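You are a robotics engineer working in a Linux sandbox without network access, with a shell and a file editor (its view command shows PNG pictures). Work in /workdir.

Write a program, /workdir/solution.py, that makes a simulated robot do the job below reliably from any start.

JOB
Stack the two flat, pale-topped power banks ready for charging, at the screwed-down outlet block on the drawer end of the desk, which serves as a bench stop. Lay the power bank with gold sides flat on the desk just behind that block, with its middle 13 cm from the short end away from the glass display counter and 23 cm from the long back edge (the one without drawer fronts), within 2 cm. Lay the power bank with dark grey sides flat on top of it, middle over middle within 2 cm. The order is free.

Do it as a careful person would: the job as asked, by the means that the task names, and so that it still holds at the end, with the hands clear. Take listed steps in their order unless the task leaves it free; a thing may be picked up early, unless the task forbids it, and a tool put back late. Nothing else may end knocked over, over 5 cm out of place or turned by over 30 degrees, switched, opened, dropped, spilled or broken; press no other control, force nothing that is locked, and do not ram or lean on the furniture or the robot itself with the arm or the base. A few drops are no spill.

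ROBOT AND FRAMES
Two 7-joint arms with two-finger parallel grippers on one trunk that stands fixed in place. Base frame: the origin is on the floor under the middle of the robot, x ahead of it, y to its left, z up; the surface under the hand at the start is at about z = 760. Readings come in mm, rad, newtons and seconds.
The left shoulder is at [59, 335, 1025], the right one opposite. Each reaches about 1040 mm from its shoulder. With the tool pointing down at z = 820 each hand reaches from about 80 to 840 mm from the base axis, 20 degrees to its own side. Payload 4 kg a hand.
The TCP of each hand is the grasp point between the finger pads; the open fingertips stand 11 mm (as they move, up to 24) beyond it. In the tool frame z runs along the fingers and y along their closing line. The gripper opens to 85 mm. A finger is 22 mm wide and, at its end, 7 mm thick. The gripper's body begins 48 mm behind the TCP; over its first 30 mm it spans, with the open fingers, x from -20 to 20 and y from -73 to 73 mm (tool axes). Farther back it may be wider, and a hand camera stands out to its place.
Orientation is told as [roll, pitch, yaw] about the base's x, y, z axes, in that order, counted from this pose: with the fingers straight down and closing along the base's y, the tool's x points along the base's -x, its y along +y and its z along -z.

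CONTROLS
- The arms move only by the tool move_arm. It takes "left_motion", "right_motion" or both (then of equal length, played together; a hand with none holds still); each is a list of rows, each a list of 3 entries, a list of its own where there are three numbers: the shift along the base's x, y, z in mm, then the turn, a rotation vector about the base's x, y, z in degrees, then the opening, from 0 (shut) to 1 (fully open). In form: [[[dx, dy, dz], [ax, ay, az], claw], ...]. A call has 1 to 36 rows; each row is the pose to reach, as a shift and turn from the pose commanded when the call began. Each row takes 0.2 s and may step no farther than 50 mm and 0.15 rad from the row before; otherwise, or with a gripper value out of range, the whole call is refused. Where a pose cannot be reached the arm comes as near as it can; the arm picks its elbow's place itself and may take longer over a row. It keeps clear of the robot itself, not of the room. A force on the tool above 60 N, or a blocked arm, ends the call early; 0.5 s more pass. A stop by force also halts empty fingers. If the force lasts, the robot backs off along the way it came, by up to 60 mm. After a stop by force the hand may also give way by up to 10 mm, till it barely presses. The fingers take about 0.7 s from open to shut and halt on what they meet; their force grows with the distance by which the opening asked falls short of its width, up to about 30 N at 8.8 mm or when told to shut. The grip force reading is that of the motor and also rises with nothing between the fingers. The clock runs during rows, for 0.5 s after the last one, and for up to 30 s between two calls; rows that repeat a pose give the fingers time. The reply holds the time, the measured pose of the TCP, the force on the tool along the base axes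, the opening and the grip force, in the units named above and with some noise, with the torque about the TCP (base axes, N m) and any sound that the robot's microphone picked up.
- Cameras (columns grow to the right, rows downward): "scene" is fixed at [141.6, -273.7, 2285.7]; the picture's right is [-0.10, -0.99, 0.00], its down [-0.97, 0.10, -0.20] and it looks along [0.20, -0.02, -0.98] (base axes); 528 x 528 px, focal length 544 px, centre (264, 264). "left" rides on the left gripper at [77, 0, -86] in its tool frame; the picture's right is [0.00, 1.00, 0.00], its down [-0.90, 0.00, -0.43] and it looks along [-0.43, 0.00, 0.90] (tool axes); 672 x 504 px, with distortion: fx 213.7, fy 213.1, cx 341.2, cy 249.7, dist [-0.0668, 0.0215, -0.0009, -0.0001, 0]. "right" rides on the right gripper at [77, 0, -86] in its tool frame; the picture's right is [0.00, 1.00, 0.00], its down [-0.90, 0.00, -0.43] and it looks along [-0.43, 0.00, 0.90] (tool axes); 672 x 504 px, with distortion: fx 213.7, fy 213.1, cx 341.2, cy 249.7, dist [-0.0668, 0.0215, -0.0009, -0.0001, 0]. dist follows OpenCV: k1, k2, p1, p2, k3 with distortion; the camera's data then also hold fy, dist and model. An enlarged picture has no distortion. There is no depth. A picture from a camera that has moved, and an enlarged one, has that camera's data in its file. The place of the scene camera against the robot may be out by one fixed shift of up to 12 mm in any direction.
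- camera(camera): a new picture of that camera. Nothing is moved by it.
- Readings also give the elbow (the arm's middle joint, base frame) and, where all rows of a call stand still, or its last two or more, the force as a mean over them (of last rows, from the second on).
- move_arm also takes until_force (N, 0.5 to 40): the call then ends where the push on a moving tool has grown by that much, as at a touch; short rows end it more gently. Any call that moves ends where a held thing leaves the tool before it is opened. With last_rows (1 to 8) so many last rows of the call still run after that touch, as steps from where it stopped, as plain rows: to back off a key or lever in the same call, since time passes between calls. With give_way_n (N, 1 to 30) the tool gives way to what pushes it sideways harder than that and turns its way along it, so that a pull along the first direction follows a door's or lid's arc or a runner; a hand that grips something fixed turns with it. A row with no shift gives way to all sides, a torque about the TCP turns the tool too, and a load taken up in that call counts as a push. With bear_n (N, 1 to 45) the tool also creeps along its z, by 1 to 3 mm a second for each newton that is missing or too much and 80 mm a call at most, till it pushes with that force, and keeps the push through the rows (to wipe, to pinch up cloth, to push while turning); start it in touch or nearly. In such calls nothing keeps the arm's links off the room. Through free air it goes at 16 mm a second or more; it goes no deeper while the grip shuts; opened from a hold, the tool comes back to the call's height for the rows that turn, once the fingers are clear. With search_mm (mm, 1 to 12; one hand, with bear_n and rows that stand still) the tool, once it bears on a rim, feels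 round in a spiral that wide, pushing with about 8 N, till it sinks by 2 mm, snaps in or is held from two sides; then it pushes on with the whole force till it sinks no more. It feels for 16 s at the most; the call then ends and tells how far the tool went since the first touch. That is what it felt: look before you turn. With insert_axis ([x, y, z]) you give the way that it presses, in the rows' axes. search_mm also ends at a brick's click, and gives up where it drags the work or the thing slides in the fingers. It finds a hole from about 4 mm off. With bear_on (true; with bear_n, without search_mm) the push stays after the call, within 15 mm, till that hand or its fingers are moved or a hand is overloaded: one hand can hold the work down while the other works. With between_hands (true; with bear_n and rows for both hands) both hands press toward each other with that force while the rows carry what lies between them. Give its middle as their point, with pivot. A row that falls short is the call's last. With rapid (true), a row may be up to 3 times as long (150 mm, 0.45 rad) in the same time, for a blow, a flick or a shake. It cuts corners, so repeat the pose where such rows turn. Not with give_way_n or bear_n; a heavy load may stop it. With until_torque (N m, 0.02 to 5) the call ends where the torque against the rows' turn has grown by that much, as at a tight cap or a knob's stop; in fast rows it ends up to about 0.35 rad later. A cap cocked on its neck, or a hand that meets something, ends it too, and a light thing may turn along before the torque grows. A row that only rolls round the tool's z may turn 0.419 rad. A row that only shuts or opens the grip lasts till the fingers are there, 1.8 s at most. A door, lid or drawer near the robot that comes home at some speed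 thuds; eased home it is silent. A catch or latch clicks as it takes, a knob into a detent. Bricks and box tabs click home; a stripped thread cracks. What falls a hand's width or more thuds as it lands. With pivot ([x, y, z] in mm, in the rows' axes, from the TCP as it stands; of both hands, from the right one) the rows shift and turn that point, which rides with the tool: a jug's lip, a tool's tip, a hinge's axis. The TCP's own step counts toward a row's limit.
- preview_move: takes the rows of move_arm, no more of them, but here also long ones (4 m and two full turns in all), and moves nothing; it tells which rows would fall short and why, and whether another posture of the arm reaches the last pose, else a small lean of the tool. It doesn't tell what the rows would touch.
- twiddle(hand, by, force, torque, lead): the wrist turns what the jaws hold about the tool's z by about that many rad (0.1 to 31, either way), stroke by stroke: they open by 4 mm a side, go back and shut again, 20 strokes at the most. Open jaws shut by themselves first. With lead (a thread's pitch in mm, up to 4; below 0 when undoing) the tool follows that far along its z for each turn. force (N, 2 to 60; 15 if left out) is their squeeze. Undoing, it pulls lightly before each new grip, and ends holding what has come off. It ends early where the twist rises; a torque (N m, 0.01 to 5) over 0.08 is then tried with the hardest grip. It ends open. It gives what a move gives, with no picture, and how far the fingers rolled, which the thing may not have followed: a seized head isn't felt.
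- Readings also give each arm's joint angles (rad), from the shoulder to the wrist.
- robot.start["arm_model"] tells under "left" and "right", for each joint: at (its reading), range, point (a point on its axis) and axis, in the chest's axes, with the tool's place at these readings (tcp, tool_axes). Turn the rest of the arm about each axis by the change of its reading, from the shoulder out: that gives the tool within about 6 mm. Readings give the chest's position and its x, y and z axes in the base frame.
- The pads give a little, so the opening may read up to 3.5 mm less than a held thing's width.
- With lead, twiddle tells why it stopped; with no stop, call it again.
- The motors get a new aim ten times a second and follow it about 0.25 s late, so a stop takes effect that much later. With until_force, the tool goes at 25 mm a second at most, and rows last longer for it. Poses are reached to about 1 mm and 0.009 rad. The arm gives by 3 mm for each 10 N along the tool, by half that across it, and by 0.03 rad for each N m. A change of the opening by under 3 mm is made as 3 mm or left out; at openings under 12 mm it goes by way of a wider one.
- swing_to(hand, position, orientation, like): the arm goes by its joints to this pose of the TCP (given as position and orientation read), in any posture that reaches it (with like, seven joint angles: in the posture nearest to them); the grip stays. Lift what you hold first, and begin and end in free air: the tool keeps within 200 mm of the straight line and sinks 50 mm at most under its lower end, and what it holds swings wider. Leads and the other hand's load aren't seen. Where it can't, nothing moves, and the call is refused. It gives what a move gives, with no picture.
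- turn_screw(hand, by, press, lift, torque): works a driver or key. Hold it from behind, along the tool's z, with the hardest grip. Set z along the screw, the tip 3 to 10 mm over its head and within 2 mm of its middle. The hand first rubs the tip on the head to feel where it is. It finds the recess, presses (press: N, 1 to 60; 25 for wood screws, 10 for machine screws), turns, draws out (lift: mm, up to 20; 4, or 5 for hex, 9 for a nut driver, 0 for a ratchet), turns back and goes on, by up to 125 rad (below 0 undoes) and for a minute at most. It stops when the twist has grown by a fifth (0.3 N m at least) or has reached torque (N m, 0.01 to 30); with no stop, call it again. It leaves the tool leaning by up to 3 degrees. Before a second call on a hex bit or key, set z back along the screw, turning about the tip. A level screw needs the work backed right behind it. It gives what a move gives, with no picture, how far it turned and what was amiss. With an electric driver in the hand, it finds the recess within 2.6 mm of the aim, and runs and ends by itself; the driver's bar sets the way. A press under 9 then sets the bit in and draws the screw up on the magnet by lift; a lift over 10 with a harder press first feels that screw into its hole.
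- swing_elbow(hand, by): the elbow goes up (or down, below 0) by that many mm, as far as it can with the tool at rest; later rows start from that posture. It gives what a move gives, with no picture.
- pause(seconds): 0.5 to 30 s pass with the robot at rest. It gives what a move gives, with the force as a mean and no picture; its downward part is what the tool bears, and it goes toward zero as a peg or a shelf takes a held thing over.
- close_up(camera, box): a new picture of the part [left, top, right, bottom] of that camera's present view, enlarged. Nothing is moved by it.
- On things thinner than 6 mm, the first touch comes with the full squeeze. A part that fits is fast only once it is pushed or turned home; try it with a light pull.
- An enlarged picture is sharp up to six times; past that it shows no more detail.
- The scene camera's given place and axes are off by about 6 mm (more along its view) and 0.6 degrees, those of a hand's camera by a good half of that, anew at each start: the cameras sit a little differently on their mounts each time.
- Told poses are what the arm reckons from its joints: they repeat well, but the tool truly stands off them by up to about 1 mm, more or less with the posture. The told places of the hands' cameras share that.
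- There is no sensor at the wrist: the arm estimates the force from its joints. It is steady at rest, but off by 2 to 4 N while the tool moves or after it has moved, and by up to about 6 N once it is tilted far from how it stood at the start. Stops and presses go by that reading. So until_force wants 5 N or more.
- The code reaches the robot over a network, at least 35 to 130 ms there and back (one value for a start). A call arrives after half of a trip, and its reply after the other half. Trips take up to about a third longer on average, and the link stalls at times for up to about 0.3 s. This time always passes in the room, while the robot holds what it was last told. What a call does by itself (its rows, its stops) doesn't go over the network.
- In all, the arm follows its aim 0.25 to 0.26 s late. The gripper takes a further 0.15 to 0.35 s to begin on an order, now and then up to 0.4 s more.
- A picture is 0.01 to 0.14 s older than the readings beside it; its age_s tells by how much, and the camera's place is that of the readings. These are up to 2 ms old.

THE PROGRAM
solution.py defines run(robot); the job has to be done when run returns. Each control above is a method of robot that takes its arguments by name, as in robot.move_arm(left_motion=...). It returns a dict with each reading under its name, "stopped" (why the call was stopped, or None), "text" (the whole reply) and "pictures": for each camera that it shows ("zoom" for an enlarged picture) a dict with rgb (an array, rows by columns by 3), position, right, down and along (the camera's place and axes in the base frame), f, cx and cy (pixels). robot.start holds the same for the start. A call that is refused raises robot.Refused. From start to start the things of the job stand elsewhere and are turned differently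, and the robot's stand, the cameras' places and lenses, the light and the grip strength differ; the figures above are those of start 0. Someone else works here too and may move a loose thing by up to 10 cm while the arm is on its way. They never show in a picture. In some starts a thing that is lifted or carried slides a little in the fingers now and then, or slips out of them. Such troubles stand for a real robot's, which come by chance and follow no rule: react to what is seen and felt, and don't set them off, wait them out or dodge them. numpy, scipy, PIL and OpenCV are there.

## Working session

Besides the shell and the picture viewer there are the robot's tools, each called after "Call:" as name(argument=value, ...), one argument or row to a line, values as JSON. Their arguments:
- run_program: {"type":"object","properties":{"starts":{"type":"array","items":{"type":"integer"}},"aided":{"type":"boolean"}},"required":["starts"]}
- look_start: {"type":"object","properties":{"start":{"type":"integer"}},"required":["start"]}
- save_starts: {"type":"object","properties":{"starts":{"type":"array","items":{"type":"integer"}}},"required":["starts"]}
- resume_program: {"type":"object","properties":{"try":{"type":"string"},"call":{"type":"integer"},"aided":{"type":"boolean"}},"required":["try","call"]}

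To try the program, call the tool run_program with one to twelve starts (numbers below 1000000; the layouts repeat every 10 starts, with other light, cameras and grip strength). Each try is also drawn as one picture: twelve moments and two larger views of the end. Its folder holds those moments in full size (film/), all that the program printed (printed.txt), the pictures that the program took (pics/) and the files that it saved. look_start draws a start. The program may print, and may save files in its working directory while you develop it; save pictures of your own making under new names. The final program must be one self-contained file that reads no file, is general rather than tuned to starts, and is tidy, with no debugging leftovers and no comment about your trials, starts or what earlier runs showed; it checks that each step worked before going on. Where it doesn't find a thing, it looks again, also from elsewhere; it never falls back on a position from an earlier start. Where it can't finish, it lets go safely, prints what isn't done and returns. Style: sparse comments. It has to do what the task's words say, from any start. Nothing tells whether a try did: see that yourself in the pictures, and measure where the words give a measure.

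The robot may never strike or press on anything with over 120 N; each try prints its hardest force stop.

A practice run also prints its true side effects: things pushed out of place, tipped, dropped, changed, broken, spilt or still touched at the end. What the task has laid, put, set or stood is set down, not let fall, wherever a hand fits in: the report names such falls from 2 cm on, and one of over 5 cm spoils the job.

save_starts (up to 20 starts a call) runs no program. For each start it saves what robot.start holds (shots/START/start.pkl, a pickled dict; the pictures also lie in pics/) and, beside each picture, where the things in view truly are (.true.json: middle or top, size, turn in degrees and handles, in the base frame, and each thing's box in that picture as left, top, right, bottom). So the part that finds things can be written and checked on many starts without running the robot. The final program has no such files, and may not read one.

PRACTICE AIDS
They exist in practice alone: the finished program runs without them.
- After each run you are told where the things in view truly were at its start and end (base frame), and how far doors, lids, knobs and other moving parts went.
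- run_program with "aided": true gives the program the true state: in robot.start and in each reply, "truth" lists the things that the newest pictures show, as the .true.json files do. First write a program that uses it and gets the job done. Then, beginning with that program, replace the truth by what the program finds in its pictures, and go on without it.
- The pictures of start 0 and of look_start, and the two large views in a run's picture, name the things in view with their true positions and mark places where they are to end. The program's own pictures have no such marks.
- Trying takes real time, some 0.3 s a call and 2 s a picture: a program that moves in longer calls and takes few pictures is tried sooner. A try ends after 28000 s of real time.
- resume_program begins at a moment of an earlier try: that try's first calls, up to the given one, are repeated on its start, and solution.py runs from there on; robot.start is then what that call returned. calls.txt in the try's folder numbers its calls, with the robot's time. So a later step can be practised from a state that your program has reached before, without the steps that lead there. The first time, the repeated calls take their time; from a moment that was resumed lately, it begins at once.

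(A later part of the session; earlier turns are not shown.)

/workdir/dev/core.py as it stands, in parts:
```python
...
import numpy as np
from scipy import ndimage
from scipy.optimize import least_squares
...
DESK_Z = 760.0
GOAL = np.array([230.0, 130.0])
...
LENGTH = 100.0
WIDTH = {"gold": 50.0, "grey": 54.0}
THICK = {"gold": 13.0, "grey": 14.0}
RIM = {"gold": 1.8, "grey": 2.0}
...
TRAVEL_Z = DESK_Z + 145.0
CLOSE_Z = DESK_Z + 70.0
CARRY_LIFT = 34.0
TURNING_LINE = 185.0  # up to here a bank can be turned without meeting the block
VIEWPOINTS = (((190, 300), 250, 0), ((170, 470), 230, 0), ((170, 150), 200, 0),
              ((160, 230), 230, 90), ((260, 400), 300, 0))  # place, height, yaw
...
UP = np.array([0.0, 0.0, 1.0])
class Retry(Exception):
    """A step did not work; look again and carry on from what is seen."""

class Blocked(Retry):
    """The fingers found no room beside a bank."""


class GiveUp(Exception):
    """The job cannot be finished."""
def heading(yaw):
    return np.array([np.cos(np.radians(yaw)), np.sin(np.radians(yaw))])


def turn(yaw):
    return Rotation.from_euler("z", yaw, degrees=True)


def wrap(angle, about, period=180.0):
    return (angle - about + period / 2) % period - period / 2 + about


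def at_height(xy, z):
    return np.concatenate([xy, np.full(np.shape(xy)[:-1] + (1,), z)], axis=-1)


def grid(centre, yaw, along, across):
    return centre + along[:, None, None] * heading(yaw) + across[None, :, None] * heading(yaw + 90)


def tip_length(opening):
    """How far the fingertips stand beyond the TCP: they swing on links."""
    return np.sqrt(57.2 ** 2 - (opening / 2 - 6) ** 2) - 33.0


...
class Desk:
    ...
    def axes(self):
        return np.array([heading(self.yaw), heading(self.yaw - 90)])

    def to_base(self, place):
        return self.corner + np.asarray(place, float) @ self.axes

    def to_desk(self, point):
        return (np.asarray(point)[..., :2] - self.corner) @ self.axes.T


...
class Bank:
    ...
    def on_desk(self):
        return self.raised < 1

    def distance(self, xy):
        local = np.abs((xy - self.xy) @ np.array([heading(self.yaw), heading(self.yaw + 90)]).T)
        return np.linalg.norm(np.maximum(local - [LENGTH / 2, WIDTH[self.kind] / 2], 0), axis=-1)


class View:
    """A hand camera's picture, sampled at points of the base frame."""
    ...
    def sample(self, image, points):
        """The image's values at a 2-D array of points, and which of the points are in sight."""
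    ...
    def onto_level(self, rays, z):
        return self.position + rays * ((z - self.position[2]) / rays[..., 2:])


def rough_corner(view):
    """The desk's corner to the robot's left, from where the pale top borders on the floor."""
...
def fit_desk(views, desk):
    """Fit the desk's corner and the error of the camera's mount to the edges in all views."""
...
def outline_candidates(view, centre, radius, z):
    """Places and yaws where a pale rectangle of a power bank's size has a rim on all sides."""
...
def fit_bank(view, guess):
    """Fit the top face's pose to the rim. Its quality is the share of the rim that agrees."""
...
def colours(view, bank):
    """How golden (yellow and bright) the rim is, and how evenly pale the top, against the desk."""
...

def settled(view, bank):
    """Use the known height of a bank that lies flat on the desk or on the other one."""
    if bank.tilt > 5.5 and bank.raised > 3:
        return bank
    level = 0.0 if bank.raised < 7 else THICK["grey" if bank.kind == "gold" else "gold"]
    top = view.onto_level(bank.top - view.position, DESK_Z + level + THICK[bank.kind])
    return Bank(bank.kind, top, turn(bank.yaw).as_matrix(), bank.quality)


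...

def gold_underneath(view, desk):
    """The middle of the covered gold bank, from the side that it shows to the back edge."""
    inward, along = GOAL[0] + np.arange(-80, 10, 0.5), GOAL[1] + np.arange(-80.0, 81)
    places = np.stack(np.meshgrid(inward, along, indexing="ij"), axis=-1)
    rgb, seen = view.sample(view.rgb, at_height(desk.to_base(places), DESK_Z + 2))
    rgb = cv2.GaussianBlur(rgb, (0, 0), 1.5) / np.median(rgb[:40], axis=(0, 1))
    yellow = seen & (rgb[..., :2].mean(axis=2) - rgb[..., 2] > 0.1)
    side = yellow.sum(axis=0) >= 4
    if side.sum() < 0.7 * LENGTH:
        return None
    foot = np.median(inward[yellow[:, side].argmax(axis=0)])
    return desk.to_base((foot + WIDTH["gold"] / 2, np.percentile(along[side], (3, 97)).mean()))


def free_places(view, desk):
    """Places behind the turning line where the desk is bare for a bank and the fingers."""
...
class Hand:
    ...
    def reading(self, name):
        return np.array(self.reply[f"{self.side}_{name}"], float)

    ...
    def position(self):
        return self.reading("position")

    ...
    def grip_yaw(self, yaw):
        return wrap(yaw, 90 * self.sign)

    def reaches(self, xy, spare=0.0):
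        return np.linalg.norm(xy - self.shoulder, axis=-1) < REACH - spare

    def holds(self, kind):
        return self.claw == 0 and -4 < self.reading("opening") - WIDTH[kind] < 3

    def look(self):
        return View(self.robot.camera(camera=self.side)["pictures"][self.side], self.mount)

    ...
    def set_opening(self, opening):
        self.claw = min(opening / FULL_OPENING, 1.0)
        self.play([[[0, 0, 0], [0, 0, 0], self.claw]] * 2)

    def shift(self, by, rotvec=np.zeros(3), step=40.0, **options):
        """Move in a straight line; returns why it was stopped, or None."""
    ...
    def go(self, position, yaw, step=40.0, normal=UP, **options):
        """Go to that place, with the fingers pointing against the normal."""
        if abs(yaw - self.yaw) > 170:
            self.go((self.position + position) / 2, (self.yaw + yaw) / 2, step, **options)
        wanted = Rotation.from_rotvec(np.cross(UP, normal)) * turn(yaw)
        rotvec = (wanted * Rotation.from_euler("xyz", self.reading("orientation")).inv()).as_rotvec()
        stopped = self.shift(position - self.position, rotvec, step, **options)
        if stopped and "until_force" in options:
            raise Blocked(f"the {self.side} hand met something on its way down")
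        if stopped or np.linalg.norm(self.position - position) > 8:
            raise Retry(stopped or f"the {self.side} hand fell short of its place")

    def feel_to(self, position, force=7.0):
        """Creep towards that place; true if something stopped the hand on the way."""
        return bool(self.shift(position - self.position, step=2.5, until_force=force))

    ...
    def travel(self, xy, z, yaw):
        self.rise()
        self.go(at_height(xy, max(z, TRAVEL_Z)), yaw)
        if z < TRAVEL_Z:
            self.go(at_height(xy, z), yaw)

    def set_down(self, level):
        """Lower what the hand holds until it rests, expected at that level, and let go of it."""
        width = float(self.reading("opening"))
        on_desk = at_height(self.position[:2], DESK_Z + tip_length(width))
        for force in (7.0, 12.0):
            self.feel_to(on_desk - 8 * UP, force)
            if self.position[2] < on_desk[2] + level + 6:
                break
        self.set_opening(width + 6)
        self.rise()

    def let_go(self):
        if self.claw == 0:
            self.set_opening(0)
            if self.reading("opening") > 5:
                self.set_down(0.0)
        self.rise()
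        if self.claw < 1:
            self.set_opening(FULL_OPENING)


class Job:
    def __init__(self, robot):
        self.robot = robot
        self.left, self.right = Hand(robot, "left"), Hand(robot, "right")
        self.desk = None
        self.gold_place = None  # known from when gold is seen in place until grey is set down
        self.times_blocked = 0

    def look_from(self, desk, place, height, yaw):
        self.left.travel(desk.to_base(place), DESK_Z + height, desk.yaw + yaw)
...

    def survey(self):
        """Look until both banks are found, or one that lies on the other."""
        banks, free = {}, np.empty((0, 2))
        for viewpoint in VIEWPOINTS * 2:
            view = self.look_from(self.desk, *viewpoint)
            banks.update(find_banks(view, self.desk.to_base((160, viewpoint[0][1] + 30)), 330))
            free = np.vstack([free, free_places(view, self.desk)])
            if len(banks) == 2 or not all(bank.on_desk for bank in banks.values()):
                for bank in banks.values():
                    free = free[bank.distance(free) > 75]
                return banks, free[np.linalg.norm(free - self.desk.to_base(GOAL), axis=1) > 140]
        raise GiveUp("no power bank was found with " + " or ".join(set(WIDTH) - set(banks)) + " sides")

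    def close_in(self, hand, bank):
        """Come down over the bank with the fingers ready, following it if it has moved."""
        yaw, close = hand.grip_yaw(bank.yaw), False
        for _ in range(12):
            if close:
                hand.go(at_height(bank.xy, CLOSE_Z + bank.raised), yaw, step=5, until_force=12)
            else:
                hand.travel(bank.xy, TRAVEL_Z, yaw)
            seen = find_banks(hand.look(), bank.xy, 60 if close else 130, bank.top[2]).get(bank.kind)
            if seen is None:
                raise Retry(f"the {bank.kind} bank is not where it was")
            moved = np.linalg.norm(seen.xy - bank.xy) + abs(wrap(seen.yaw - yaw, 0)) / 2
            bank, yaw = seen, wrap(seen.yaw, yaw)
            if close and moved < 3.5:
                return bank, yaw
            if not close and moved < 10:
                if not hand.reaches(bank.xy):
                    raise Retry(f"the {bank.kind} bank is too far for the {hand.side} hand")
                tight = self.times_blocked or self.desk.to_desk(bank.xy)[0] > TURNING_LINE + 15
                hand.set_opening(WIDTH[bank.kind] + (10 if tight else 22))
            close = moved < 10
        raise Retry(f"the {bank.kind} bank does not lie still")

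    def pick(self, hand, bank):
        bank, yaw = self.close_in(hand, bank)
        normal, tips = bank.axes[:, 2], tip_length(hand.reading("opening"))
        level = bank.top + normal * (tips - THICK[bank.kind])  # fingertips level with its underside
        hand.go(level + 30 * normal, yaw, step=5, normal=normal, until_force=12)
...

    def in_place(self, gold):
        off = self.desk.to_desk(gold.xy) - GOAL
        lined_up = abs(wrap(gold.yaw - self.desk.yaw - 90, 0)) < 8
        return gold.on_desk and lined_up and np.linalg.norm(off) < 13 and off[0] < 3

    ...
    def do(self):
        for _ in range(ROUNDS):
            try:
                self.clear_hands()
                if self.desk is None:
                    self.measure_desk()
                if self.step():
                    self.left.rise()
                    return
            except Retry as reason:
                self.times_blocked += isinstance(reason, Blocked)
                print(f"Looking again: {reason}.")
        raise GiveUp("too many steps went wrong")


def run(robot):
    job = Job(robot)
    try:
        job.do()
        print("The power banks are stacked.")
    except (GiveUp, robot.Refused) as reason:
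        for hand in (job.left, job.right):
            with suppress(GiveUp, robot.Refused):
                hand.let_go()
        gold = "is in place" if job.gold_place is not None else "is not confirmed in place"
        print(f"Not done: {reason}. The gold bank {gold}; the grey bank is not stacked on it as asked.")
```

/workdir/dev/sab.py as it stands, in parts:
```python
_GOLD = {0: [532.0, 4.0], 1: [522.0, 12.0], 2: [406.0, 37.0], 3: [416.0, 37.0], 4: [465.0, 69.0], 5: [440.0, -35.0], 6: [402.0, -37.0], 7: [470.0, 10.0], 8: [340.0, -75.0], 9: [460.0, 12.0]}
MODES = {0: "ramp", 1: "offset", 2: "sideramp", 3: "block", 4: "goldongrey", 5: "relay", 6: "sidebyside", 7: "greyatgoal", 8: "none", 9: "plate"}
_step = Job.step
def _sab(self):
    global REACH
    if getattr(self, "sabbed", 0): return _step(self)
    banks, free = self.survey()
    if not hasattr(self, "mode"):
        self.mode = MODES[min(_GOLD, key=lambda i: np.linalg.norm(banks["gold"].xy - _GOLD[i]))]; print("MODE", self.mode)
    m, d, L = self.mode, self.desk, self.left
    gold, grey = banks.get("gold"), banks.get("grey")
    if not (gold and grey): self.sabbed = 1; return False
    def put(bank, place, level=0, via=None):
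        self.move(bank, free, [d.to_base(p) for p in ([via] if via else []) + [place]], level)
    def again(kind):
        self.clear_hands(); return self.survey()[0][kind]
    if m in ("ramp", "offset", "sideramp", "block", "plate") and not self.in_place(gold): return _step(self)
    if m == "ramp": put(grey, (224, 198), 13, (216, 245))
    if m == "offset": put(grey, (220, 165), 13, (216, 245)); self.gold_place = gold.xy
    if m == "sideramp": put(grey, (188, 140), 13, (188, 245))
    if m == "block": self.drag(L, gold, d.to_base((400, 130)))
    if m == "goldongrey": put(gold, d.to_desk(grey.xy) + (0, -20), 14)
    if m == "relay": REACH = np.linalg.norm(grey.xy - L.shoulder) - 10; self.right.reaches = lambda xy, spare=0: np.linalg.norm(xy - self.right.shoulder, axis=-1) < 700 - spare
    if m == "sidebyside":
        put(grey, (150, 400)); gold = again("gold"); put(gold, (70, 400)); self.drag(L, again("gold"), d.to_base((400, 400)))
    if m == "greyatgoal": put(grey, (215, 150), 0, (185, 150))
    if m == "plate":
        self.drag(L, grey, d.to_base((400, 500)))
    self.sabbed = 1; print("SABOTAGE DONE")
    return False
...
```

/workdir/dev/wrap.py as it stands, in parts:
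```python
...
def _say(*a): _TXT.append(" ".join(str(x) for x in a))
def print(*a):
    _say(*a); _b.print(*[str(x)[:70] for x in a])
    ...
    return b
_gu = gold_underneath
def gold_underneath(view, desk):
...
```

```bash
cd /workdir; echo ==== sideramp; sed -n '/SABOTAGE/,/set_down/p' runs/006_start2/trace.txt | grep -v -E 'o=8[45]' | cut -c1-135 | head -48; echo; grep -B8 'finger met' runs/006_start2/trace.txt | tail -9 | cut -c1-135
```

```text
==== sideramp
SABOTAGE DONE
> survey
  #131 camera {'gold': ([224.0, 129.0, 766.0], 91, 0), 'grey': ([184.0, 141.0, 775.0], 91, 19)}
     found {'grey': ([184.6, 138.8], 90.1, 'raised 4.5 tilt 17.3 q 1.00'), 'gold': ([231.5, 138.6], 88.3, 'raised 17.5 tilt 6.2 q 0.84'
> pick left grey
  #133 camera {'gold': ([224.0, 129.0, 766.0], 91, 0), 'grey': ([184.0, 141.0, 775.0], 91, 19)}
     found {'grey': ([184.1, 140.0], 90.4, 'raised 7.2 tilt 18.7 q 1.00'), 'gold': ([232.1, 135.0], 89.6, 'raised 14.7 tilt 7.6 q 0.75'
  #134 t=244.0 l [185.0, 139.0, 905.0] yaw 90 F[-0.3, 0.9, 0.3] o=76.1 g=0.0 
  #135 t=247.4 l [184.0, 140.0, 837.4] yaw 90 F[0.0, 1.5, 0.3] o=76.1 g=0.0 
  #136 camera {'gold': ([224.0, 129.0, 766.0], 91, 0), 'grey': ([184.0, 141.0, 775.0], 91, 19)}
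     found {'gold': ([234.1, 131.9], 89.9, 'raised 5.4 tilt 6.3 q 0.83'), 'grey': ([184.0, 139.5], 90.3, 'raised 6.3 tilt 17.8 q 1.00')
  #137 t=249.8 l [173.0, 140.0, 808.5] yaw 90 F[0.8, 0.6, -0.7] o=76.1 g=0.0 
  #138 t=253.0 l [181.0, 139.0, 786.4] yaw 90 F[0.2, 0.8, 1.1] o=76.1 g=0.0 stopped in row 12 (left hand): the force on the tool change
Looking again: a finger met something beside the grey bank.
  #139 t=254.4 l [180.0, 140.0, 831.5] yaw 90 F[0.2, 2.3, -1.1] o=76.1 g=0.1 
  #140 t=255.5 l [180.0, 140.0, 904.8] yaw 90 F[0.2, 1.7, -0.9] o=76.1 g=0.1 
> survey
  #143 camera {'gold': ([224.0, 129.0, 766.0], 91, 0), 'grey': ([184.0, 141.0, 775.0], 91, 19)}
     found {'grey': ([183.7, 137.2], 90.6, 'raised 0.0 tilt 0.0 q 0.94'), 'gold': ([233.2, 136.9], 88.7, 'raised 14.4 tilt 6.8 q 0.80')
> pick left gold
  #145 camera {'gold': ([224.0, 129.0, 766.0], 91, 0), 'grey': ([184.0, 141.0, 775.0], 91, 19)}
     found {'grey': ([184.0, 139.8], 90.3, 'raised 6.5 tilt 18.2 q 1.00')}
Looking again: the gold bank is not where it was.
> survey
  #147 camera {'gold': ([224.0, 129.0, 766.0], 91, 0), 'grey': ([184.0, 141.0, 775.0], 91, 19)}
     found {'grey': ([184.2, 138.9], 90.8, 'raised 4.5 tilt 19.1 q 1.00'), 'gold': ([232.9, 136.9], 88.3, 'raised 15.0 tilt 7.3 q 0.80'
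> pick left grey
  #149 camera {'gold': ([224.0, 129.0, 766.0], 91, 0), 'grey': ([184.0, 141.0, 775.0], 91, 19)}
     found {'grey': ([184.1, 140.3], 90.2, 'raised 7.4 tilt 18.7 q 1.00'), 'gold': ([232.7, 134.5], 89.8, 'raised 13.5 tilt 7.8 q 0.75'
  #150 t=274.7 l [184.0, 139.0, 905.0] yaw 91 F[-0.2, 2.3, 0.3] o=64.1 g=0.1 
  #151 t=278.2 l [184.0, 140.0, 837.0] yaw 90 F[0.1, 1.0, -0.7] o=64.1 g=0.1 
  #152 camera {'gold': ([224.0, 129.0, 766.0], 91, 0), 'grey': ([184.0, 141.0, 775.0], 91, 19)}
     found {'grey': ([184.0, 139.8], 90.3, 'raised 6.7 tilt 18.2 q 1.00')}
  #153 t=280.7 l [171.0, 140.0, 814.2] yaw 90 F[1.0, 0.8, -0.5] o=64.1 g=0.1 
  #154 t=284.2 l [179.0, 140.0, 788.2] yaw 90 F[0.1, 0.8, 1.3] o=64.1 g=0.7 stopped in row 13 (left hand): the force on the tool change
  #155 t=285.1 l [178.0, 140.0, 791.5] yaw 90 F[1.1, 1.6, -0.3] o=64.1 g=0.0 
  #156 t=287.0 l [178.0, 140.0, 791.3] yaw 90 F[0.7, 1.6, -0.3] o=53.5 g=42.9 
> carry left grey 
  #157 t=288.5 l [178.0, 140.0, 814.1] yaw 90 F[-1.4, 1.9, -0.9] o=19.2 g=1.7 stopped in row 3 (left hand): the held thing left the too
Looking again: stopped in row 3 (left hand): the held thing left the tool; the commanded pose is now the measured one.
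  #158 t=289.5 l [178.0, 140.0, 814.2] yaw 90 F[0.3, 0.8, -0.3] o=0.0 g=34.5 
  #159 t=290.9 l [178.0, 139.0, 859.6] yaw 90 F[-0.9, 1.3, -0.1] o=0.0 g=34.5 
  #160 t=292.0 l [178.0, 140.0, 905.0] yaw 90 F[-0.1, 1.8, -0.3] o=0.0 g=34.8 
> survey
  #163 camera {'gold': ([224.0, 129.0, 766.0], 91, 0), 'grey': ([180.0, 141.0, 774.0], 91, 17)}
     found {'grey': ([181.0, 138.4], 90.7, 'raised 3.4 tilt 17.9 q 1.00')}
> pick left grey
  #165 camera {'gold': ([224.0, 129.0, 766.0], 91, 0), 'grey': ([180.0, 141.0, 774.0], 91, 17)}

  #165 camera {'gold': ([224.0, 129.0, 766.0], 91, 0), 'grey': ([180.0, 141.0, 774.0], 91, 17)}
     found {'grey': ([179.5, 139.7], 90.4, 'raised 5.1 tilt 15.8 q 1.00')}
  #166 t=303.9 l [182.0, 138.0, 905.2] yaw 91 F[-0.2, 1.4, 1.1] o=76.3 g=0.1 
  #167 t=307.6 l [179.0, 140.0, 835.1] yaw 90 F[-0.8, 1.9, 0.5] o=76.3 g=0.0 
  #168 camera {'gold': ([224.0, 129.0, 766.0], 91, 0), 'grey': ([180.0, 141.0, 774.0], 91, 17)}
     found {'gold': ([229.6, 134.8], 89.3, 'raised 12.4 tilt 14.0 q 0.79'), 'grey': ([179.9, 139.7], 90.3, 'raised 5.6 tilt 16.0 q 1.00
  #169 t=309.7 l [170.0, 140.0, 809.1] yaw 90 F[0.1, 1.1, 0.2] o=76.3 g=0.0 
  #170 t=313.0 l [176.0, 139.0, 785.1] yaw 90 F[-0.1, 0.5, 3.0] o=76.3 g=0.4 stopped in row 12 (left hand): the force on the tool chang
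Looking again: a finger met something beside the grey bank.
```

```bash
cd /workdir; cat > /tmp/f7.py <<'E'
import sys,time; sys.path.insert(0,'/workdir/dev')
from core import *; from data import views as allviews
R={'gold':[],'grey':[]}
for s in range(10):
    V=list(allviews(f'runs/003_start{s}'))
    vs=[View(v['pic'],np.zeros(6)) for v in V[:4]]
    d,m=fit_desk(vs,rough_corner(vs[0]))
    for w in V[4:]:
        if not w['held']: continue
        p=np.array(w['hand']['left_position']); k='gold' if w['hand']['left_opening']<52 else 'grey'
        if p[2]<800: continue
        t=w['truth'][k]; vw=View(w['pic'],m); z=p[2]-tip_length(WIDTH[k])-1.5+THICK[k]
        t0=time.time(); C=outline_candidates(vw,p[:2],45,z); out=[]
        for xy,yaw in C:
            b=fit_bank(vw,Bank(k,at_height(xy,z),turn(yaw).as_matrix())); out.append(b)
        if not out: print(s,w['n'],k,'none'); continue
        b=max(out,key=lambda b:b.quality); top=vw.onto_level(b.top-vw.position,z)
        R[k].append((b.quality,np.linalg.norm(b.xy-t['centre'][:2]),np.linalg.norm(top[:2]-t['centre'][:2]),b.top[2]-z,b.tilt,*colours(vw,b)))
for k in R: print(k,len(R[k])); print(np.percentile(R[k],[0,10,50,90,100],axis=0).round(2))
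E
python3 /tmp/f7.py
```

```text
gold 29
[[ 0.57  0.21  0.13 -3.12  0.96  0.88  0.45]
 [ 0.6   0.31  0.51 -2.27  1.16  0.93  0.63]
 [ 0.68  0.92  1.19  0.4   4.16  1.03  0.7 ]
 [ 0.8   2.62  2.82  1.65  7.91  1.31  0.74]
 [ 0.91 42.21 40.94  5.14 22.32  1.43  0.78]]
grey 26
[[ 0.62  0.3   0.05 -2.52  0.23  0.21  0.59]
 [ 0.65  0.43  0.39 -1.56  0.51  0.25  0.63]
 [ 0.82  0.81  1.09  0.26  1.11  0.33  0.69]
 [ 0.9   1.56  2.18  1.09  1.95  0.58  0.76]
 [ 1.    2.18  2.56  1.46  3.92  0.75  0.83]]
```

```bash
cd /workdir; python3 - <<'E'
s=open('dev/core.py').read()
def rep(a,b):
    global s
    assert s.count(a)==1,(s.count(a),a); s=s.replace(a,b)
rep('''class Blocked(Retry):
    """The fingers found no room beside a bank."""


''','')
rep('''        return self.raised < 1
''','''        return self.raised < 1 and self.tilt < 1
''')
a,b=s.index('def settled'),s.index('def gold_underneath')
s=s[:a]+'''def settled(view, bank, on_desk=False):
    """Use the known height of a bank that lies flat on the desk or on the other one."""
    if not on_desk and (bank.tilt > 9 or (bank.tilt > 5.5 and bank.raised > 3)):
        return bank
    level = 0.0 if on_desk or bank.raised < 7 else THICK["grey" if bank.kind == "gold" else "gold"]
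    top = view.onto_level(bank.top - view.position, DESK_Z + level + THICK[bank.kind])
    return Bank(bank.kind, top, turn(bank.yaw).as_matrix(), bank.quality)


def find_banks(view, desk, centre, radius):
    """The power banks within the radius, by kind."""
    banks, z = {}, DESK_Z + 18
    for xy, yaw in outline_candidates(view, centre, radius, z):
        inward, along = desk.to_desk(xy)
        if inward > GOAL[0] + 45 and along < 2 * GOAL[1]:  # the outlet block is a pale rectangle too
            continue
        for kind in WIDTH:
            bank = fit_bank(view, Bank(kind, at_height(xy, z), turn(yaw).as_matrix()))
            golden, pale = colours(view, bank)
            looks_right = pale > 0.6 and (golden > 0.65) == (kind == "gold")
            lies_right = -12 < bank.raised < 28 and bank.tilt < 30
            sure = bank.quality > (0.75 if abs(bank.raised) < 5 and bank.tilt < 5 else 0.88)
            if looks_right and lies_right and sure:
                banks[kind] = max(banks.get(kind, bank), bank, key=lambda found: found.quality)
    return banks


def held_offset(view, tcp, yaw, kind):
    """How far along the yaw the held bank's middle lies from the TCP, from its end at the camera."""
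    along, z = np.arange(5.0, 100, 0.5), tcp[2] - tip_length(WIDTH[kind]) - TIP_GAP + THICK[kind]
    blue, _ = view.sample(view.blue, at_height(grid(tcp[:2], yaw + 180, along, np.arange(-15.0, 16)), z))
    fall = -ndimage.gaussian_filter1d(np.median(blue, axis=1), 2, order=1)
    edges = signal.find_peaks(fall, height=max(0.015, 0.5 * fall.max()))[0]
    return LENGTH / 2 - RIM[kind] - along[edges[0]] if len(edges) else 0.0


'''+s[b:]
rep('from scipy import ndimage','from scipy import ndimage, signal')
rep('CARRY_LIFT = 34.0\n','CARRY_LIFT = 34.0\nTIP_GAP = 1.5  # between the fingertips and what a gripped bank lies on\n')
rep('''    yellow = seen & (rgb[..., :2].mean(axis=2) - rgb[..., 2] > 0.1)
''','''    warm = rgb[..., :2].mean(axis=2)
    yellow = seen & (warm - rgb[..., 2] > 0.22 * (warm + 0.1))
''')
rep('''        if stopped and "until_force" in options:
            raise Blocked(f"the {self.side} hand met something on its way down")
''','')
rep('''            self.feel_to(on_desk - 8 * UP, force)
''','''            self.feel_to(on_desk - 8 * UP, force)
            if self.reading("opening") < width - 5:
                raise Retry("the bank slipped out on its way down")
''')
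rep('''            if self.reading("opening") > 5:
                self.set_down(0.0)
''','''            if self.reading("opening") > 5:
                self.set_down(0.0)
''')
rep('''        self.times_blocked = 0

    def look_from''','''        self.failed_at = None  # where a bank could not be picked up

    def look_from''')
a,b=s.index('    def survey'),s.index('    def in_place')
s=s[:a]+'''    def survey(self):
        """Look until both banks are found, or one that lies on something; also tells what is free."""
        desk, banks, free = self.desk, {}, np.empty((0, 2))
        for place, height, yaw in VIEWPOINTS * 2:
            view = self.look_from(desk, place, height, yaw)
            for kind, bank in find_banks(view, desk, desk.to_base((160, place[1] + 30)), 330).items():
                banks[kind] = settled(view, bank)
            free = np.vstack([free, free_places(view, desk)])
            if len(banks) == 2 or not all(bank.on_desk for bank in banks.values()):
                for bank in banks.values():
                    free = free[bank.distance(free) > 75]
                return banks, free
        raise GiveUp("no power bank was found with " + " or ".join(set(WIDTH) - set(banks)) + " sides")

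    def close_in(self, hand, bank):
        """Come down over the bank with the fingers ready, following it if it has moved."""
        kind, yaw, close = bank.kind, hand.grip_yaw(bank.yaw), False
        for _ in range(12):
            if close:
                hand.go(at_height(bank.xy, CLOSE_Z + bank.raised), yaw, step=5, until_force=12)
            else:
                hand.travel(bank.xy, TRAVEL_Z, yaw)
            view = hand.look()
            seen = find_banks(view, self.desk, bank.xy, 130).get(kind)
            if seen is None:
                raise Retry(f"the {kind} bank is not where it was")
            # The right camera's mount is not measured, so its heights are not trusted.
            seen = settled(view, seen, on_desk=bank.on_desk and hand is self.right)
            moved = np.linalg.norm(seen.xy - bank.xy) + abs(wrap(seen.yaw - yaw, 0)) / 2
            bank, yaw = seen, wrap(seen.yaw, yaw)
            if close and moved < 3.5:
                return bank, yaw
            if not hand.reaches(bank.xy, -5):
                raise Retry(f"the {kind} bank is too far for the {hand.side} hand")
            if not close and moved < 10:
                tight = not bank.on_desk or self.desk.to_desk(bank.xy)[0] > TURNING_LINE + 25
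                hand.set_opening(WIDTH[kind] + (10 if tight else 22))
            close = moved < 10
        raise Retry(f"the {kind} bank does not lie still")

    def pick(self, hand, bank):
        bank, yaw = self.close_in(hand, bank)
        normal, tips = bank.axes[:, 2], tip_length(hand.reading("opening"))
        level = bank.top + normal * (tips - THICK[bank.kind])  # fingertips level with its underside
        hand.go(level + 30 * normal, yaw, step=5, normal=normal, until_force=12)
        hand.feel_to(level + normal * (-10 if bank.on_desk else 2))
        if (hand.position - level) @ normal > (4.5 if bank.on_desk else 6.5):
            raise Retry(f"a finger met something beside the {bank.kind} bank")
        hand.shift(normal * (tip_length(WIDTH[bank.kind]) - tips + TIP_GAP * bank.on_desk))
        hand.set_opening(0)
        if not hand.holds(bank.kind):
            raise Retry(f"the {bank.kind} bank was missed")

    def carry(self, hand, kind, route):
        """Carry the bank low over the desk along the route, lined up with the block."""
        yaw, offset = hand.grip_yaw(self.desk.yaw + 90), 0.0
        z = DESK_Z + CARRY_LIFT + tip_length(WIDTH[kind])
        inward, along = self.desk.to_desk(hand.position)
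        legs = [(hand.position[:2], hand.yaw)]
        lined_up = abs(yaw - hand.yaw) < 8 and along < 2 * GOAL[1]
        if inward > TURNING_LINE + 10 and not lined_up:
            legs.append((self.desk.to_base((TURNING_LINE, along)), hand.yaw))
        for xy, leg_yaw in legs + [(xy, yaw) for xy in route]:
            hand.go(at_height(xy - offset * heading(leg_yaw), z), leg_yaw, step=15)
            if not hand.holds(kind):
                raise Retry(f"the {kind} bank slipped out")
            offset = held_offset(hand.look(), hand.position, hand.yaw, kind)
            if abs(offset) > 25:
                raise Retry(f"the {kind} bank is held too far from its middle")

    def drag(self, hand, bank, towards):
        """Slide a bank that leaves no room for the fingers, with the shut fingertips on its top."""
        hand.travel(bank.xy, TRAVEL_Z, self.desk.yaw)
        hand.set_opening(0)
        if not hand.feel_to(bank.top + UP * (tip_length(0) - 8)):
            raise Retry(f"the {bank.kind} bank was not felt")
        way = (towards - bank.xy) / np.linalg.norm(towards - bank.xy)
        hand.shift(at_height(45 * way, 0), step=5, bear_n=12)
        hand.let_go()

    def move(self, bank, free, route=None, level=0.0):
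        """Move the bank along the route, or else out of the way; true if it went the whole route."""
        hand = self.left if self.left.reaches(bank.xy) else self.right
        if hand is self.right:
            self.left.travel(self.desk.to_base((120, 100)), DESK_Z + 240, self.desk.yaw)
        free = free[self.left.reaches(free, 50) & hand.reaches(free, 20)]
        if self.failed_at is not None and np.linalg.norm(bank.xy - self.failed_at) < 8:
            self.failed_at = None
            self.drag(hand, bank, nearest(free, bank.xy))
            return False
        aside = route is None or hand is self.right
        if aside:
            off_goal = np.linalg.norm(free - self.desk.to_base(GOAL), axis=1) > 140
            route, level = [nearest(free[off_goal], bank.xy)], 0.0
        self.failed_at = bank.xy
        self.pick(hand, bank)
        self.failed_at = None
        self.carry(hand, bank.kind, route)
        hand.set_down(level)
        return not aside

'''+s[b:]
rep('''def tip_length(opening):''','''def nearest(places, xy):
    if len(places) == 0:
        raise GiveUp("there is no free place on the desk")
    return places[np.linalg.norm(places - xy, axis=1).argmin()]


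def tip_length(opening):''')
rep('np.linalg.norm(off) < 13 and off[0] < 3','np.linalg.norm(off) < 13 and off[0] < -1')
rep('''                self.times_blocked += isinstance(reason, Blocked)
''','')
rep("with suppress(GiveUp, robot.Refused):","with suppress(Retry, GiveUp, robot.Refused):")
open('dev/core.py','w').write(s)
w=open('dev/wrap.py').read()
w=w.replace('''_gu = gold''','''_ho = held_offset
def held_offset(*a):
    o = _ho(*a); _say("     offset", o); return o
_gu = gold''')
open('dev/wrap.py','w').write(w)
E
cat > /tmp/f8.py <<'E'
import sys,time; sys.path.insert(0,'/workdir/dev')
from core import *; from data import views as allviews
R={'gold':[],'grey':[]}
for s in range(10):
    V=list(allviews(f'runs/003_start{s}'))
    vs=[View(v['pic'],np.zeros(6)) for v in V[:4]]
    d,m=fit_desk(vs,rough_corner(vs[0]))
    for w in V[4:]:
        if not w['held']: continue
        p=np.array(w['hand']['left_position']); k='gold' if w['hand']['left_opening']<52 else 'grey'; yaw=np.degrees(w['hand']['left_orientation'][2])
        t=w['truth'][k]; vw=View(w['pic'],m)
        R[k].append(held_offset(vw,p,yaw,k)-(np.array(t['centre'][:2])-p[:2])@heading(yaw))
for k in R: print(k,np.sort(R[k]).round(1))
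E
python3 /tmp/f8.py
```

```text
gold [-2.2 -2.  -1.9 -1.8 -1.7 -1.5 -1.4 -1.1 -1.1 -1.  -1.  -0.9 -0.9 -0.8
 -0.7 -0.7 -0.5 -0.4 -0.4 -0.4 -0.3 -0.3 -0.2 -0.2 -0.1 -0.1 -0.1  0.
  0.2  0.2  0.2  0.3  0.3  0.4  0.5  0.6  0.7  0.8  1.   1.   1.2  1.3
  1.3]
grey [-1.4 -0.9 -0.8 -0.6 -0.5 -0.4 -0.4 -0.3  0.   0.1  0.1  0.1  0.1  0.3
  0.3  0.3  0.4  0.4  0.4  0.5  0.5  0.6  0.6  0.7  0.8  0.8  0.9  0.9
  0.9  0.9  1.1  1.1  1.2  1.2  1.3  1.4  1.5  1.5  1.9]
```

```bash
cd /workdir; python3 - <<'E'
s=open('dev/sab.py').read()
s=s.replace('8: "none"','8: "goldoff"').replace('0: "ramp"','0: "offgrip"')
s=s.replace('''    if m == "greyatgoal"''','''    if m == "goldoff":
        if np.linalg.norm(d.to_desk(gold.xy) - (224, 152)) > 6: put(gold, (224, 152), 0, (185, 152)); return False
        put(grey, (224, 130), 13, (216, 265))
    if m == "offgrip":
        ci, shifts = self.close_in, [-35, 18, -18]
        def off(hand, bank):
            b, yaw = ci(hand, bank)
            if shifts: b.top[:2] += heading(yaw) * shifts.pop(0)
            return b, yaw
        self.close_in = off
    if m == "greyatgoal"''')
open('dev/sab.py','w').write(s)
E
cat dev/core.py dev/wrap.py dev/sab.py > solution.py; python3 -c "import solution"
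```

```text
(no output)
```

Call:
run_program(
  starts=[0,4,6,7,8,9],
  aided=true,
)

```text
start 0: the program ran to its end; ended at 229 s after 145 calls; force stops 0; side effects: none; picture: runs/007_start0/film.png
truly, at the start (base frame, mm): power bank middle [532.0, 4.0, 766.0], turned 119.0 degrees; desk's far strip top [472.0, -366.0, 760.0], turned 89.0 degrees; power bank middle [540.0, -148.0, 767.0], turned 69.0 degrees; heating plate dial middle [710.0, -226.0, 814.0], turned to 0.0 degrees (shut 0.0, open 210.0); insulating tape middle [524.0, -317.0, 769.0], turned 89.0 degrees; heating plate middle [693.0, -315.0, 817.0], turned 87.0 degrees; heating plate power button middle [751.0, -229.0, 806.0], slid to -0.0 (shut 0.0, open 2.0); charging tester plug middle [665.0, 216.0, 800.0], turned 89.0 degrees; heating plate plug middle [663.0, 124.0, 800.0], turned 89.0 degrees; wireless charging tester middle [785.0, -97.0, 766.0], turned 90.0 degrees; heating plate cord middle [701.0, 2.0, 770.0]; tube of frame glue middle [811.0, -444.0, 770.0], turned 77.0 degrees; plastic opening pick middle [893.0, -282.0, 764.0], turned -13.0 degrees; charging tester cord middle [777.0, 118.0, 771.0]; lid middle [860.0, 1.0, 868.0], turned 79.0 degrees; alcohol bottle middle [860.0, 1.0, 816.0], turned 79.0 degrees
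truly, at the end (base frame, mm): power bank middle [573.0, 173.0, 766.0], turned 89.0 degrees; desk's far strip top [472.0, -366.0, 760.0], turned 89.0 degrees; power bank middle [573.0, 173.0, 780.0], turned 89.0 degrees; charging tester plug middle [665.0, 216.0, 800.0], turned 89.0 degrees; heating plate plug middle [663.0, 124.0, 800.0], turned 89.0 degrees; heating plate cord middle [701.0, 2.0, 770.0]; insulating tape middle [524.0, -317.0, 769.0], turned 89.0 degrees; charging tester cord middle [777.0, 118.0, 771.0]; parts box lid middle [732.0, -610.0, 785.0], turned to -0.0 degrees (shut 0.0, open 115.0); pack of thermal pads middle [740.0, -591.0, 771.0]; yellowed parts box middle [732.0, -610.0, 771.0], turned 84.0 degrees
truly, parts that move: heating plate dial turns from 0 (shut) to 210 (open) degrees: 0 at the start, 0 to 0 on the way, 0 at the end; heating plate power button slides from 0 (shut) to 2 (open) mm: -0 at the start, -0 to -0 on the way, -0 at the end; parts box lid turns from 0 (shut) to 115 (open) degrees: -0 at the start, -0 to -0 on the way, -0 at the end
MODE offgrip
SABOTAGE DONE
Looking again: the gold bank is held too far from its middle.
Looking again: stopped in row 3 (left hand): the held thing left the t
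Looking again: stopped in row 7 (left hand): the held thing left the t
Looking again: stopped in row 6 (left hand): the held thing left the t
The power banks are stacked.

start 4: the program ran to its end; ended at 167 s after 102 calls; force stops 0; side effects: none; picture: runs/007_start4/film.png
truly, at the start (base frame, mm): power bank middle [465.0, 69.0, 766.0], turned 127.0 degrees; desk's far strip top [449.0, -324.0, 760.0], turned 97.0 degrees; power bank middle [459.0, -105.0, 767.0], turned 77.0 degrees; charging tester plug middle [558.0, 279.0, 800.0], turned 97.0 degrees; heating plate plug middle [569.0, 188.0, 800.0], turned 97.0 degrees; charging tester cord middle [683.0, 198.0, 771.0]; steel dish middle [749.0, 321.0, 770.0], turned 97.0 degrees; heating plate cord middle [623.0, 72.0, 770.0]; lid middle [781.0, 93.0, 868.0], turned 87.0 degrees; alcohol dispenser middle [792.0, 175.0, 806.0], turned 97.0 degrees; insulating tape middle [475.0, -271.0, 769.0], turned 97.0 degrees; alcohol bottle middle [781.0, 93.0, 816.0], turned 87.0 degrees; heating plate dial middle [665.0, -152.0, 814.0], turned to 0.0 degrees (shut 0.0, open 210.0); repaired phone middle [856.0, 311.0, 764.0], turned 95.0 degrees; yellow job label middle [852.0, 363.0, 769.0], turned -175.0 degrees; heating plate power button middle [706.0, -149.0, 806.0], slid to -0.0 (shut 0.0, open 2.0)
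truly, at the end (base frame, mm): power bank middle [472.0, 224.0, 766.0], turned 98.0 degrees; desk's far strip top [449.0, -324.0, 760.0], turned 97.0 degrees; power bank middle [471.0, 223.0, 780.0], turned 97.0 degrees; heating plate plug middle [569.0, 188.0, 800.0], turned 97.0 degrees; charging tester plug middle [558.0, 279.0, 800.0], turned 97.0 degrees; heating plate cord middle [623.0, 72.0, 770.0]; charging tester cord middle [683.0, 198.0, 771.0]; insulating tape middle [475.0, -271.0, 769.0], turned 97.0 degrees; parts box lid middle [741.0, -529.0, 785.0], turned to -0.0 degrees (shut 0.0, open 115.0); yellowed parts box middle [741.0, -529.0, 771.0], turned 92.0 degrees; pack of thermal pads middle [746.0, -509.0, 771.0]; screw sorter middle [752.0, -594.0, 771.0], turned 92.0 degrees
truly, parts that move: heating plate dial turns from 0 (shut) to 210 (open) degrees: 0 at the start, 0 to 0 on the way, 0 at the end; heating plate power button slides from 0 (shut) to 2 (open) mm: -0 at the start, -0 to -0 on the way, -0 at the end; parts box lid turns from 0 (shut) to 115 (open) degrees: -0 at the start, -0 to -0 on the way, -0 at the end
MODE goldongrey
SABOTAGE DONE
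The power banks are stacked.

start 6: the program ran to its end; ended at 418 s after 236 calls; force stops 0; side effects: none; picture: runs/007_start6/film.png
truly, at the start (base frame, mm): power bank middle [402.0, -37.0, 766.0], turned 115.0 degrees; desk's far strip top [358.0, -413.0, 760.0], turned 85.0 degrees; power bank middle [423.0, -228.0, 767.0], turned 65.0 degrees; heating plate dial middle [606.0, -291.0, 814.0], turned to 0.0 degrees (shut 0.0, open 210.0); heating plate power button middle [647.0, -297.0, 806.0], slid to -0.0 (shut 0.0, open 2.0); heating plate middle [582.0, -379.0, 817.0], turned 83.0 degrees; insulating tape middle [387.0, -366.0, 769.0], turned 85.0 degrees; wireless charging tester middle [691.0, -168.0, 766.0], turned 86.0 degrees; charging tester plug middle [594.0, 153.0, 800.0], turned 85.0 degrees; plastic opening pick middle [784.0, -361.0, 764.0], turned -17.0 degrees; heating plate plug middle [585.0, 61.0, 800.0], turned 85.0 degrees; tube of frame glue middle [691.0, -516.0, 770.0], turned 73.0 degrees; heating plate cord middle [613.0, -64.0, 770.0]; lid middle [772.0, -76.0, 868.0], turned 75.0 degrees; plastic opening pick middle [831.0, -367.0, 764.0], turned 23.0 degrees; blue silicone mat middle [842.0, -394.0, 761.0], turned 83.0 degrees
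truly, at the end (base frame, mm): power bank middle [498.0, 116.0, 766.0], turned 85.0 degrees; desk's far strip top [358.0, -413.0, 760.0], turned 85.0 degrees; power bank middle [500.0, 115.0, 780.0], turned 84.0 degrees; charging tester plug middle [594.0, 153.0, 800.0], turned 85.0 degrees; heating plate plug middle [585.0, 61.0, 800.0], turned 85.0 degrees; insulating tape middle [387.0, -366.0, 769.0], turned 85.0 degrees; parts box lid middle [600.0, -676.0, 785.0], turned to -0.0 degrees (shut 0.0, open 115.0); heating plate middle [582.0, -379.0, 817.0], turned 83.0 degrees; heating plate cord middle [613.0, -64.0, 770.0]; pack of thermal pads middle [609.0, -657.0, 771.0]; yellowed parts box middle [600.0, -676.0, 771.0], turned 80.0 degrees; charging tester cord middle [698.0, 47.0, 771.0]; screw sorter middle [597.0, -742.0, 771.0], turned 80.0 degrees; heating plate dial middle [606.0, -291.0, 814.0], turned to 0.0 degrees (shut 0.0, open 210.0); tube of frame glue middle [691.0, -516.0, 770.0], turned 73.0 degrees; heating plate power button middle [647.0, -297.0, 806.0], slid to -0.0 (shut 0.0, open 2.0)
truly, parts that move: heating plate dial turns from 0 (shut) to 210 (open) degrees: 0 at the start, 0 to 0 on the way, 0 at the end; heating plate power button slides from 0 (shut) to 2 (open) mm: -0 at the start, -0 to -0 on the way, -0 at the end; parts box lid turns from 0 (shut) to 115 (open) degrees: -0 at the start, -0 to -0 on the way, -0 at the end
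MODE sidebyside
Looking again: the grey bank is too far for the left hand.
SABOTAGE DONE
Looking again: the left hand fell short of its place.
Looking again: the left hand fell short of its place.
Looking again: stopped in row 3 (left hand): the held thing left the t
Looking again: stopped in row 3 (left hand): the held thing left the t
Looking again: stopped in row 1 (left hand): the held thing left the t
Looking again: stopped in row 7 (left hand): the held thing left the t
The power banks are stacked.

start 7: the program ran to its end; ended at 258 s after 152 calls; force stops 0; side effects: none; picture: runs/007_start7/film.png
truly, at the start (base frame, mm): power bank middle [470.0, 10.0, 766.0], turned 124.0 degrees; desk's far strip top [480.0, -359.0, 760.0], turned 94.0 degrees; power bank middle [462.0, -144.0, 767.0], turned 74.0 degrees; heating plate dial middle [705.0, -199.0, 814.0], turned to 0.0 degrees (shut 0.0, open 210.0); heating plate middle [695.0, -290.0, 817.0], turned 92.0 degrees; heating plate plug middle [627.0, 145.0, 800.0], turned 94.0 degrees; charging tester plug middle [621.0, 237.0, 800.0], turned 94.0 degrees; insulating tape middle [420.0, -313.0, 769.0], turned 94.0 degrees; heating plate power button middle [746.0, -198.0, 806.0], slid to -0.0 (shut 0.0, open 2.0); heating plate cord middle [675.0, 27.0, 770.0]; charging tester cord middle [741.0, 150.0, 771.0]; tube of frame glue middle [825.0, -407.0, 770.0], turned 82.0 degrees; wireless charging tester middle [768.0, -64.0, 766.0], turned 95.0 degrees; lid middle [834.0, 40.0, 868.0], turned 84.0 degrees; plastic opening pick middle [892.0, -239.0, 764.0], turned -8.0 degrees; pack of thermal pads middle [767.0, -560.0, 771.0]
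truly, at the end (base frame, mm): power bank middle [533.0, 185.0, 766.0], turned 94.0 degrees; desk's far strip top [480.0, -359.0, 760.0], turned 94.0 degrees; power bank middle [533.0, 184.0, 780.0], turned 94.0 degrees; heating plate plug middle [627.0, 145.0, 800.0], turned 94.0 degrees; charging tester plug middle [621.0, 237.0, 800.0], turned 94.0 degrees; insulating tape middle [420.0, -313.0, 769.0], turned 94.0 degrees; heating plate cord middle [675.0, 27.0, 770.0]; charging tester cord middle [741.0, 150.0, 771.0]; parts box lid middle [761.0, -580.0, 785.0], turned to -0.0 degrees (shut 0.0, open 115.0)
truly, parts that move: heating plate dial turns from 0 (shut) to 210 (open) degrees: 0 at the start, 0 to 0 on the way, 0 at the end; heating plate power button slides from 0 (shut) to 2 (open) mm: -0 at the start, -0 to -0 on the way, -0 at the end; parts box lid turns from 0 (shut) to 115 (open) degrees: -0 at the start, -0 to -0 on the way, -0 at the end
MODE greyatgoal
SABOTAGE DONE
Looking again: stopped in row 3 (left hand): the held thing left the t
Looking again: stopped in row 3 (left hand): the held thing left the t
Looking again: stopped in row 8 (left hand): the held thing left the t
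The power banks are stacked.

start 8: the program ran to its end; ended at 492 s after 284 calls; force stops 0; side effects: none; picture: runs/007_start8/film.png
truly, at the start (base frame, mm): power bank middle [340.0, -75.0, 766.0], turned 118.0 degrees; desk's far strip top [419.0, -438.0, 760.0], turned 88.0 degrees; power bank middle [349.0, -223.0, 767.0], turned 68.0 degrees; heating plate middle [640.0, -392.0, 817.0], turned 86.0 degrees; heating plate dial middle [660.0, -303.0, 814.0], turned to 0.0 degrees (shut 0.0, open 210.0); heating plate power button middle [701.0, -306.0, 806.0], slid to -0.0 (shut 0.0, open 2.0); heating plate plug middle [620.0, 48.0, 800.0], turned 88.0 degrees; charging tester plug middle [624.0, 140.0, 800.0], turned 88.0 degrees; tube of frame glue middle [756.0, -523.0, 770.0], turned 76.0 degrees; insulating tape middle [315.0, -383.0, 769.0], turned 88.0 degrees; pack of thermal pads middle [682.0, -668.0, 771.0]; parts box lid middle [674.0, -687.0, 785.0], turned to -0.0 degrees (shut 0.0, open 115.0); plastic opening pick middle [841.0, -363.0, 764.0], turned -14.0 degrees; wireless charging tester middle [738.0, -176.0, 766.0], turned 89.0 degrees; heating plate cord middle [655.0, -75.0, 770.0]; yellowed parts box middle [673.0, -687.0, 771.0], turned 83.0 degrees
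truly, at the end (base frame, mm): power bank middle [533.0, 74.0, 766.0], turned 87.0 degrees; desk's far strip top [419.0, -438.0, 760.0], turned 88.0 degrees; power bank middle [476.0, 83.0, 767.0], turned 85.0 degrees; heating plate dial middle [660.0, -303.0, 814.0], turned to 0.0 degrees (shut 0.0, open 210.0); heating plate power button middle [701.0, -306.0, 806.0], slid to -0.0 (shut 0.0, open 2.0); insulating tape middle [315.0, -383.0, 769.0], turned 88.0 degrees; heating plate cord middle [655.0, -75.0, 770.0]; heating plate middle [640.0, -392.0, 817.0], turned 86.0 degrees; wireless charging tester middle [738.0, -176.0, 766.0], turned 89.0 degrees; heating plate plug middle [620.0, 48.0, 800.0], turned 88.0 degrees; lid middle [815.0, -79.0, 868.0], turned 78.0 degrees; parts box lid middle [674.0, -687.0, 785.0], turned to -0.0 degrees (shut 0.0, open 115.0); pack of thermal pads middle [682.0, -668.0, 771.0]; yellowed parts box middle [673.0, -687.0, 771.0], turned 83.0 degrees; alcohol bottle middle [815.0, -79.0, 816.0], turned 78.0 degrees; charging tester plug middle [624.0, 140.0, 800.0], turned 88.0 degrees
truly, parts that move: heating plate dial turns from 0 (shut) to 210 (open) degrees: 0 at the start, 0 to 0 on the way, 0 at the end; heating plate power button slides from 0 (shut) to 2 (open) mm: -0 at the start, -0 to -0 on the way, -0 at the end; parts box lid turns from 0 (shut) to 115 (open) degrees: -0 at the start, -0 to -0 on the way, -0 at the end
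MODE goldoff
SABOTAGE DONE
Looking again: stopped in row 6 (left hand): the held thing left the t
Looking again: a finger met something beside the grey bank.
Looking again: the grey bank was not felt.
Looking again: a finger met something beside the grey bank.
Looking again: the grey bank was not felt.
Looking again: the left hand fell short of its place.
Looking again: the left hand fell short of its place.
Looking again: the left hand fell short of its place.
Looking again: a finger met something beside the grey bank.
Looking again: the left hand fell short of its place.
Looking again: the left hand fell short of its place.
Looking again: the left hand fell short of its place.
Looking again: the left hand fell short of its place.
Looking again: the grey bank was not felt.
Looking again: the left hand fell short of its place.
Looking again: the left hand fell short of its place.
Looking again: the left hand fell short of its place.
Looking again: the left hand fell short of its place.
Looking again: the left hand fell short of its place.
Looking again: a finger met something beside the grey bank.
Looking again: the left hand fell short of its place.
Looking again: the grey bank was not felt.
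Looking again: the left hand fell short of its place.
Looking again: the left hand fell short of its place.
Looking again: the left hand fell short of its place.
Looking again: the left hand fell short of its place.
Looking again: the left hand fell short of its place.
Looking again: the left hand fell short of its place.
Looking again: a finger met something beside the grey bank.
Looking again: the left hand fell short of its place.
Looking again: the left hand fell short of its place.
Looking again: the left hand fell short of its place.
Looking again: a finger met something beside the grey bank.
Looking again: the left hand fell short of its place.
Looking again: the left hand fell short of its place.
Looking again: the left hand fell short of its place.
Looking again: the left hand fell short of its place.
Looking again: the left hand fell short of its place.
Not done: too many steps went wrong. The gold bank is not confirmed in

start 9: the program ran to its end; ended at 211 s after 135 calls; force stops 0; side effects: none; picture: runs/007_start9/film.png
truly, at the start (base frame, mm): power bank middle [460.0, 12.0, 766.0], turned 123.0 degrees; desk's far strip top [417.0, -347.0, 760.0], turned 93.0 degrees; power bank middle [480.0, -141.0, 767.0], turned 73.0 degrees; charging tester plug middle [563.0, 248.0, 800.0], turned 93.0 degrees; heating plate dial middle [644.0, -189.0, 814.0], turned to 0.0 degrees (shut 0.0, open 210.0); heating plate middle [633.0, -279.0, 817.0], turned 91.0 degrees; heating plate power button middle [685.0, -188.0, 806.0], slid to -0.0 (shut 0.0, open 2.0); heating plate plug middle [569.0, 157.0, 800.0], turned 93.0 degrees; insulating tape middle [436.0, -296.0, 769.0], turned 93.0 degrees; charging tester cord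 middle [683.0, 160.0, 771.0]; steel dish middle [757.0, 279.0, 770.0], turned 93.0 degrees; wireless charging tester middle [708.0, -54.0, 766.0], turned 94.0 degrees; tube of frame glue middle [762.0, -398.0, 770.0], turned 81.0 degrees; plastic opening pick middle [830.0, -230.0, 764.0], turned -8.0 degrees; heating plate cord middle [616.0, 38.0, 770.0]; alcohol dispenser middle [791.0, 130.0, 806.0], turned 93.0 degrees
truly, at the end (base frame, mm): power bank middle [476.0, 198.0, 766.0], turned 94.0 degrees; desk's far strip top [417.0, -347.0, 760.0], turned 93.0 degrees; power bank middle [475.0, 198.0, 780.0], turned 94.0 degrees; heating plate plug middle [569.0, 157.0, 800.0], turned 93.0 degrees; charging tester plug middle [563.0, 248.0, 800.0], turned 93.0 degrees; heating plate cord middle [616.0, 38.0, 770.0]; insulating tape middle [436.0, -296.0, 769.0], turned 93.0 degrees; charging tester cord middle [683.0, 160.0, 771.0]; parts box lid middle [697.0, -569.0, 785.0], turned to -0.0 degrees (shut 0.0, open 115.0); pack of thermal pads middle [702.0, -550.0, 771.0]; yellowed parts box middle [696.0, -569.0, 771.0], turned 89.0 degrees; screw sorter middle [703.0, -635.0, 771.0], turned 89.0 degrees; heating plate middle [633.0, -279.0, 817.0], turned 91.0 degrees; lid middle [705.0, -730.0, 786.0], turned -87.0 degrees; flux pot middle [705.0, -730.0, 773.0], turned -87.0 degrees
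truly, parts that move: heating plate dial turns from 0 (shut) to 210 (open) degrees: 0 at the start, 0 to 0 on the way, 0 at the end; heating plate power button slides from 0 (shut) to 2 (open) mm: -0 at the start, -0 to -0 on the way, -0 at the end; parts box lid turns from 0 (shut) to 115 (open) degrees: -0 at the start, -0 to -0 on the way, -0 at the end
MODE plate
Looking again: stopped in row 5 (left hand): the held thing left the t
Looking again: stopped in row 1 (left hand): the held thing left the t
SABOTAGE DONE
Looking again: stopped in row 5 (left hand): the held thing left the t
The power banks are stacked.
```

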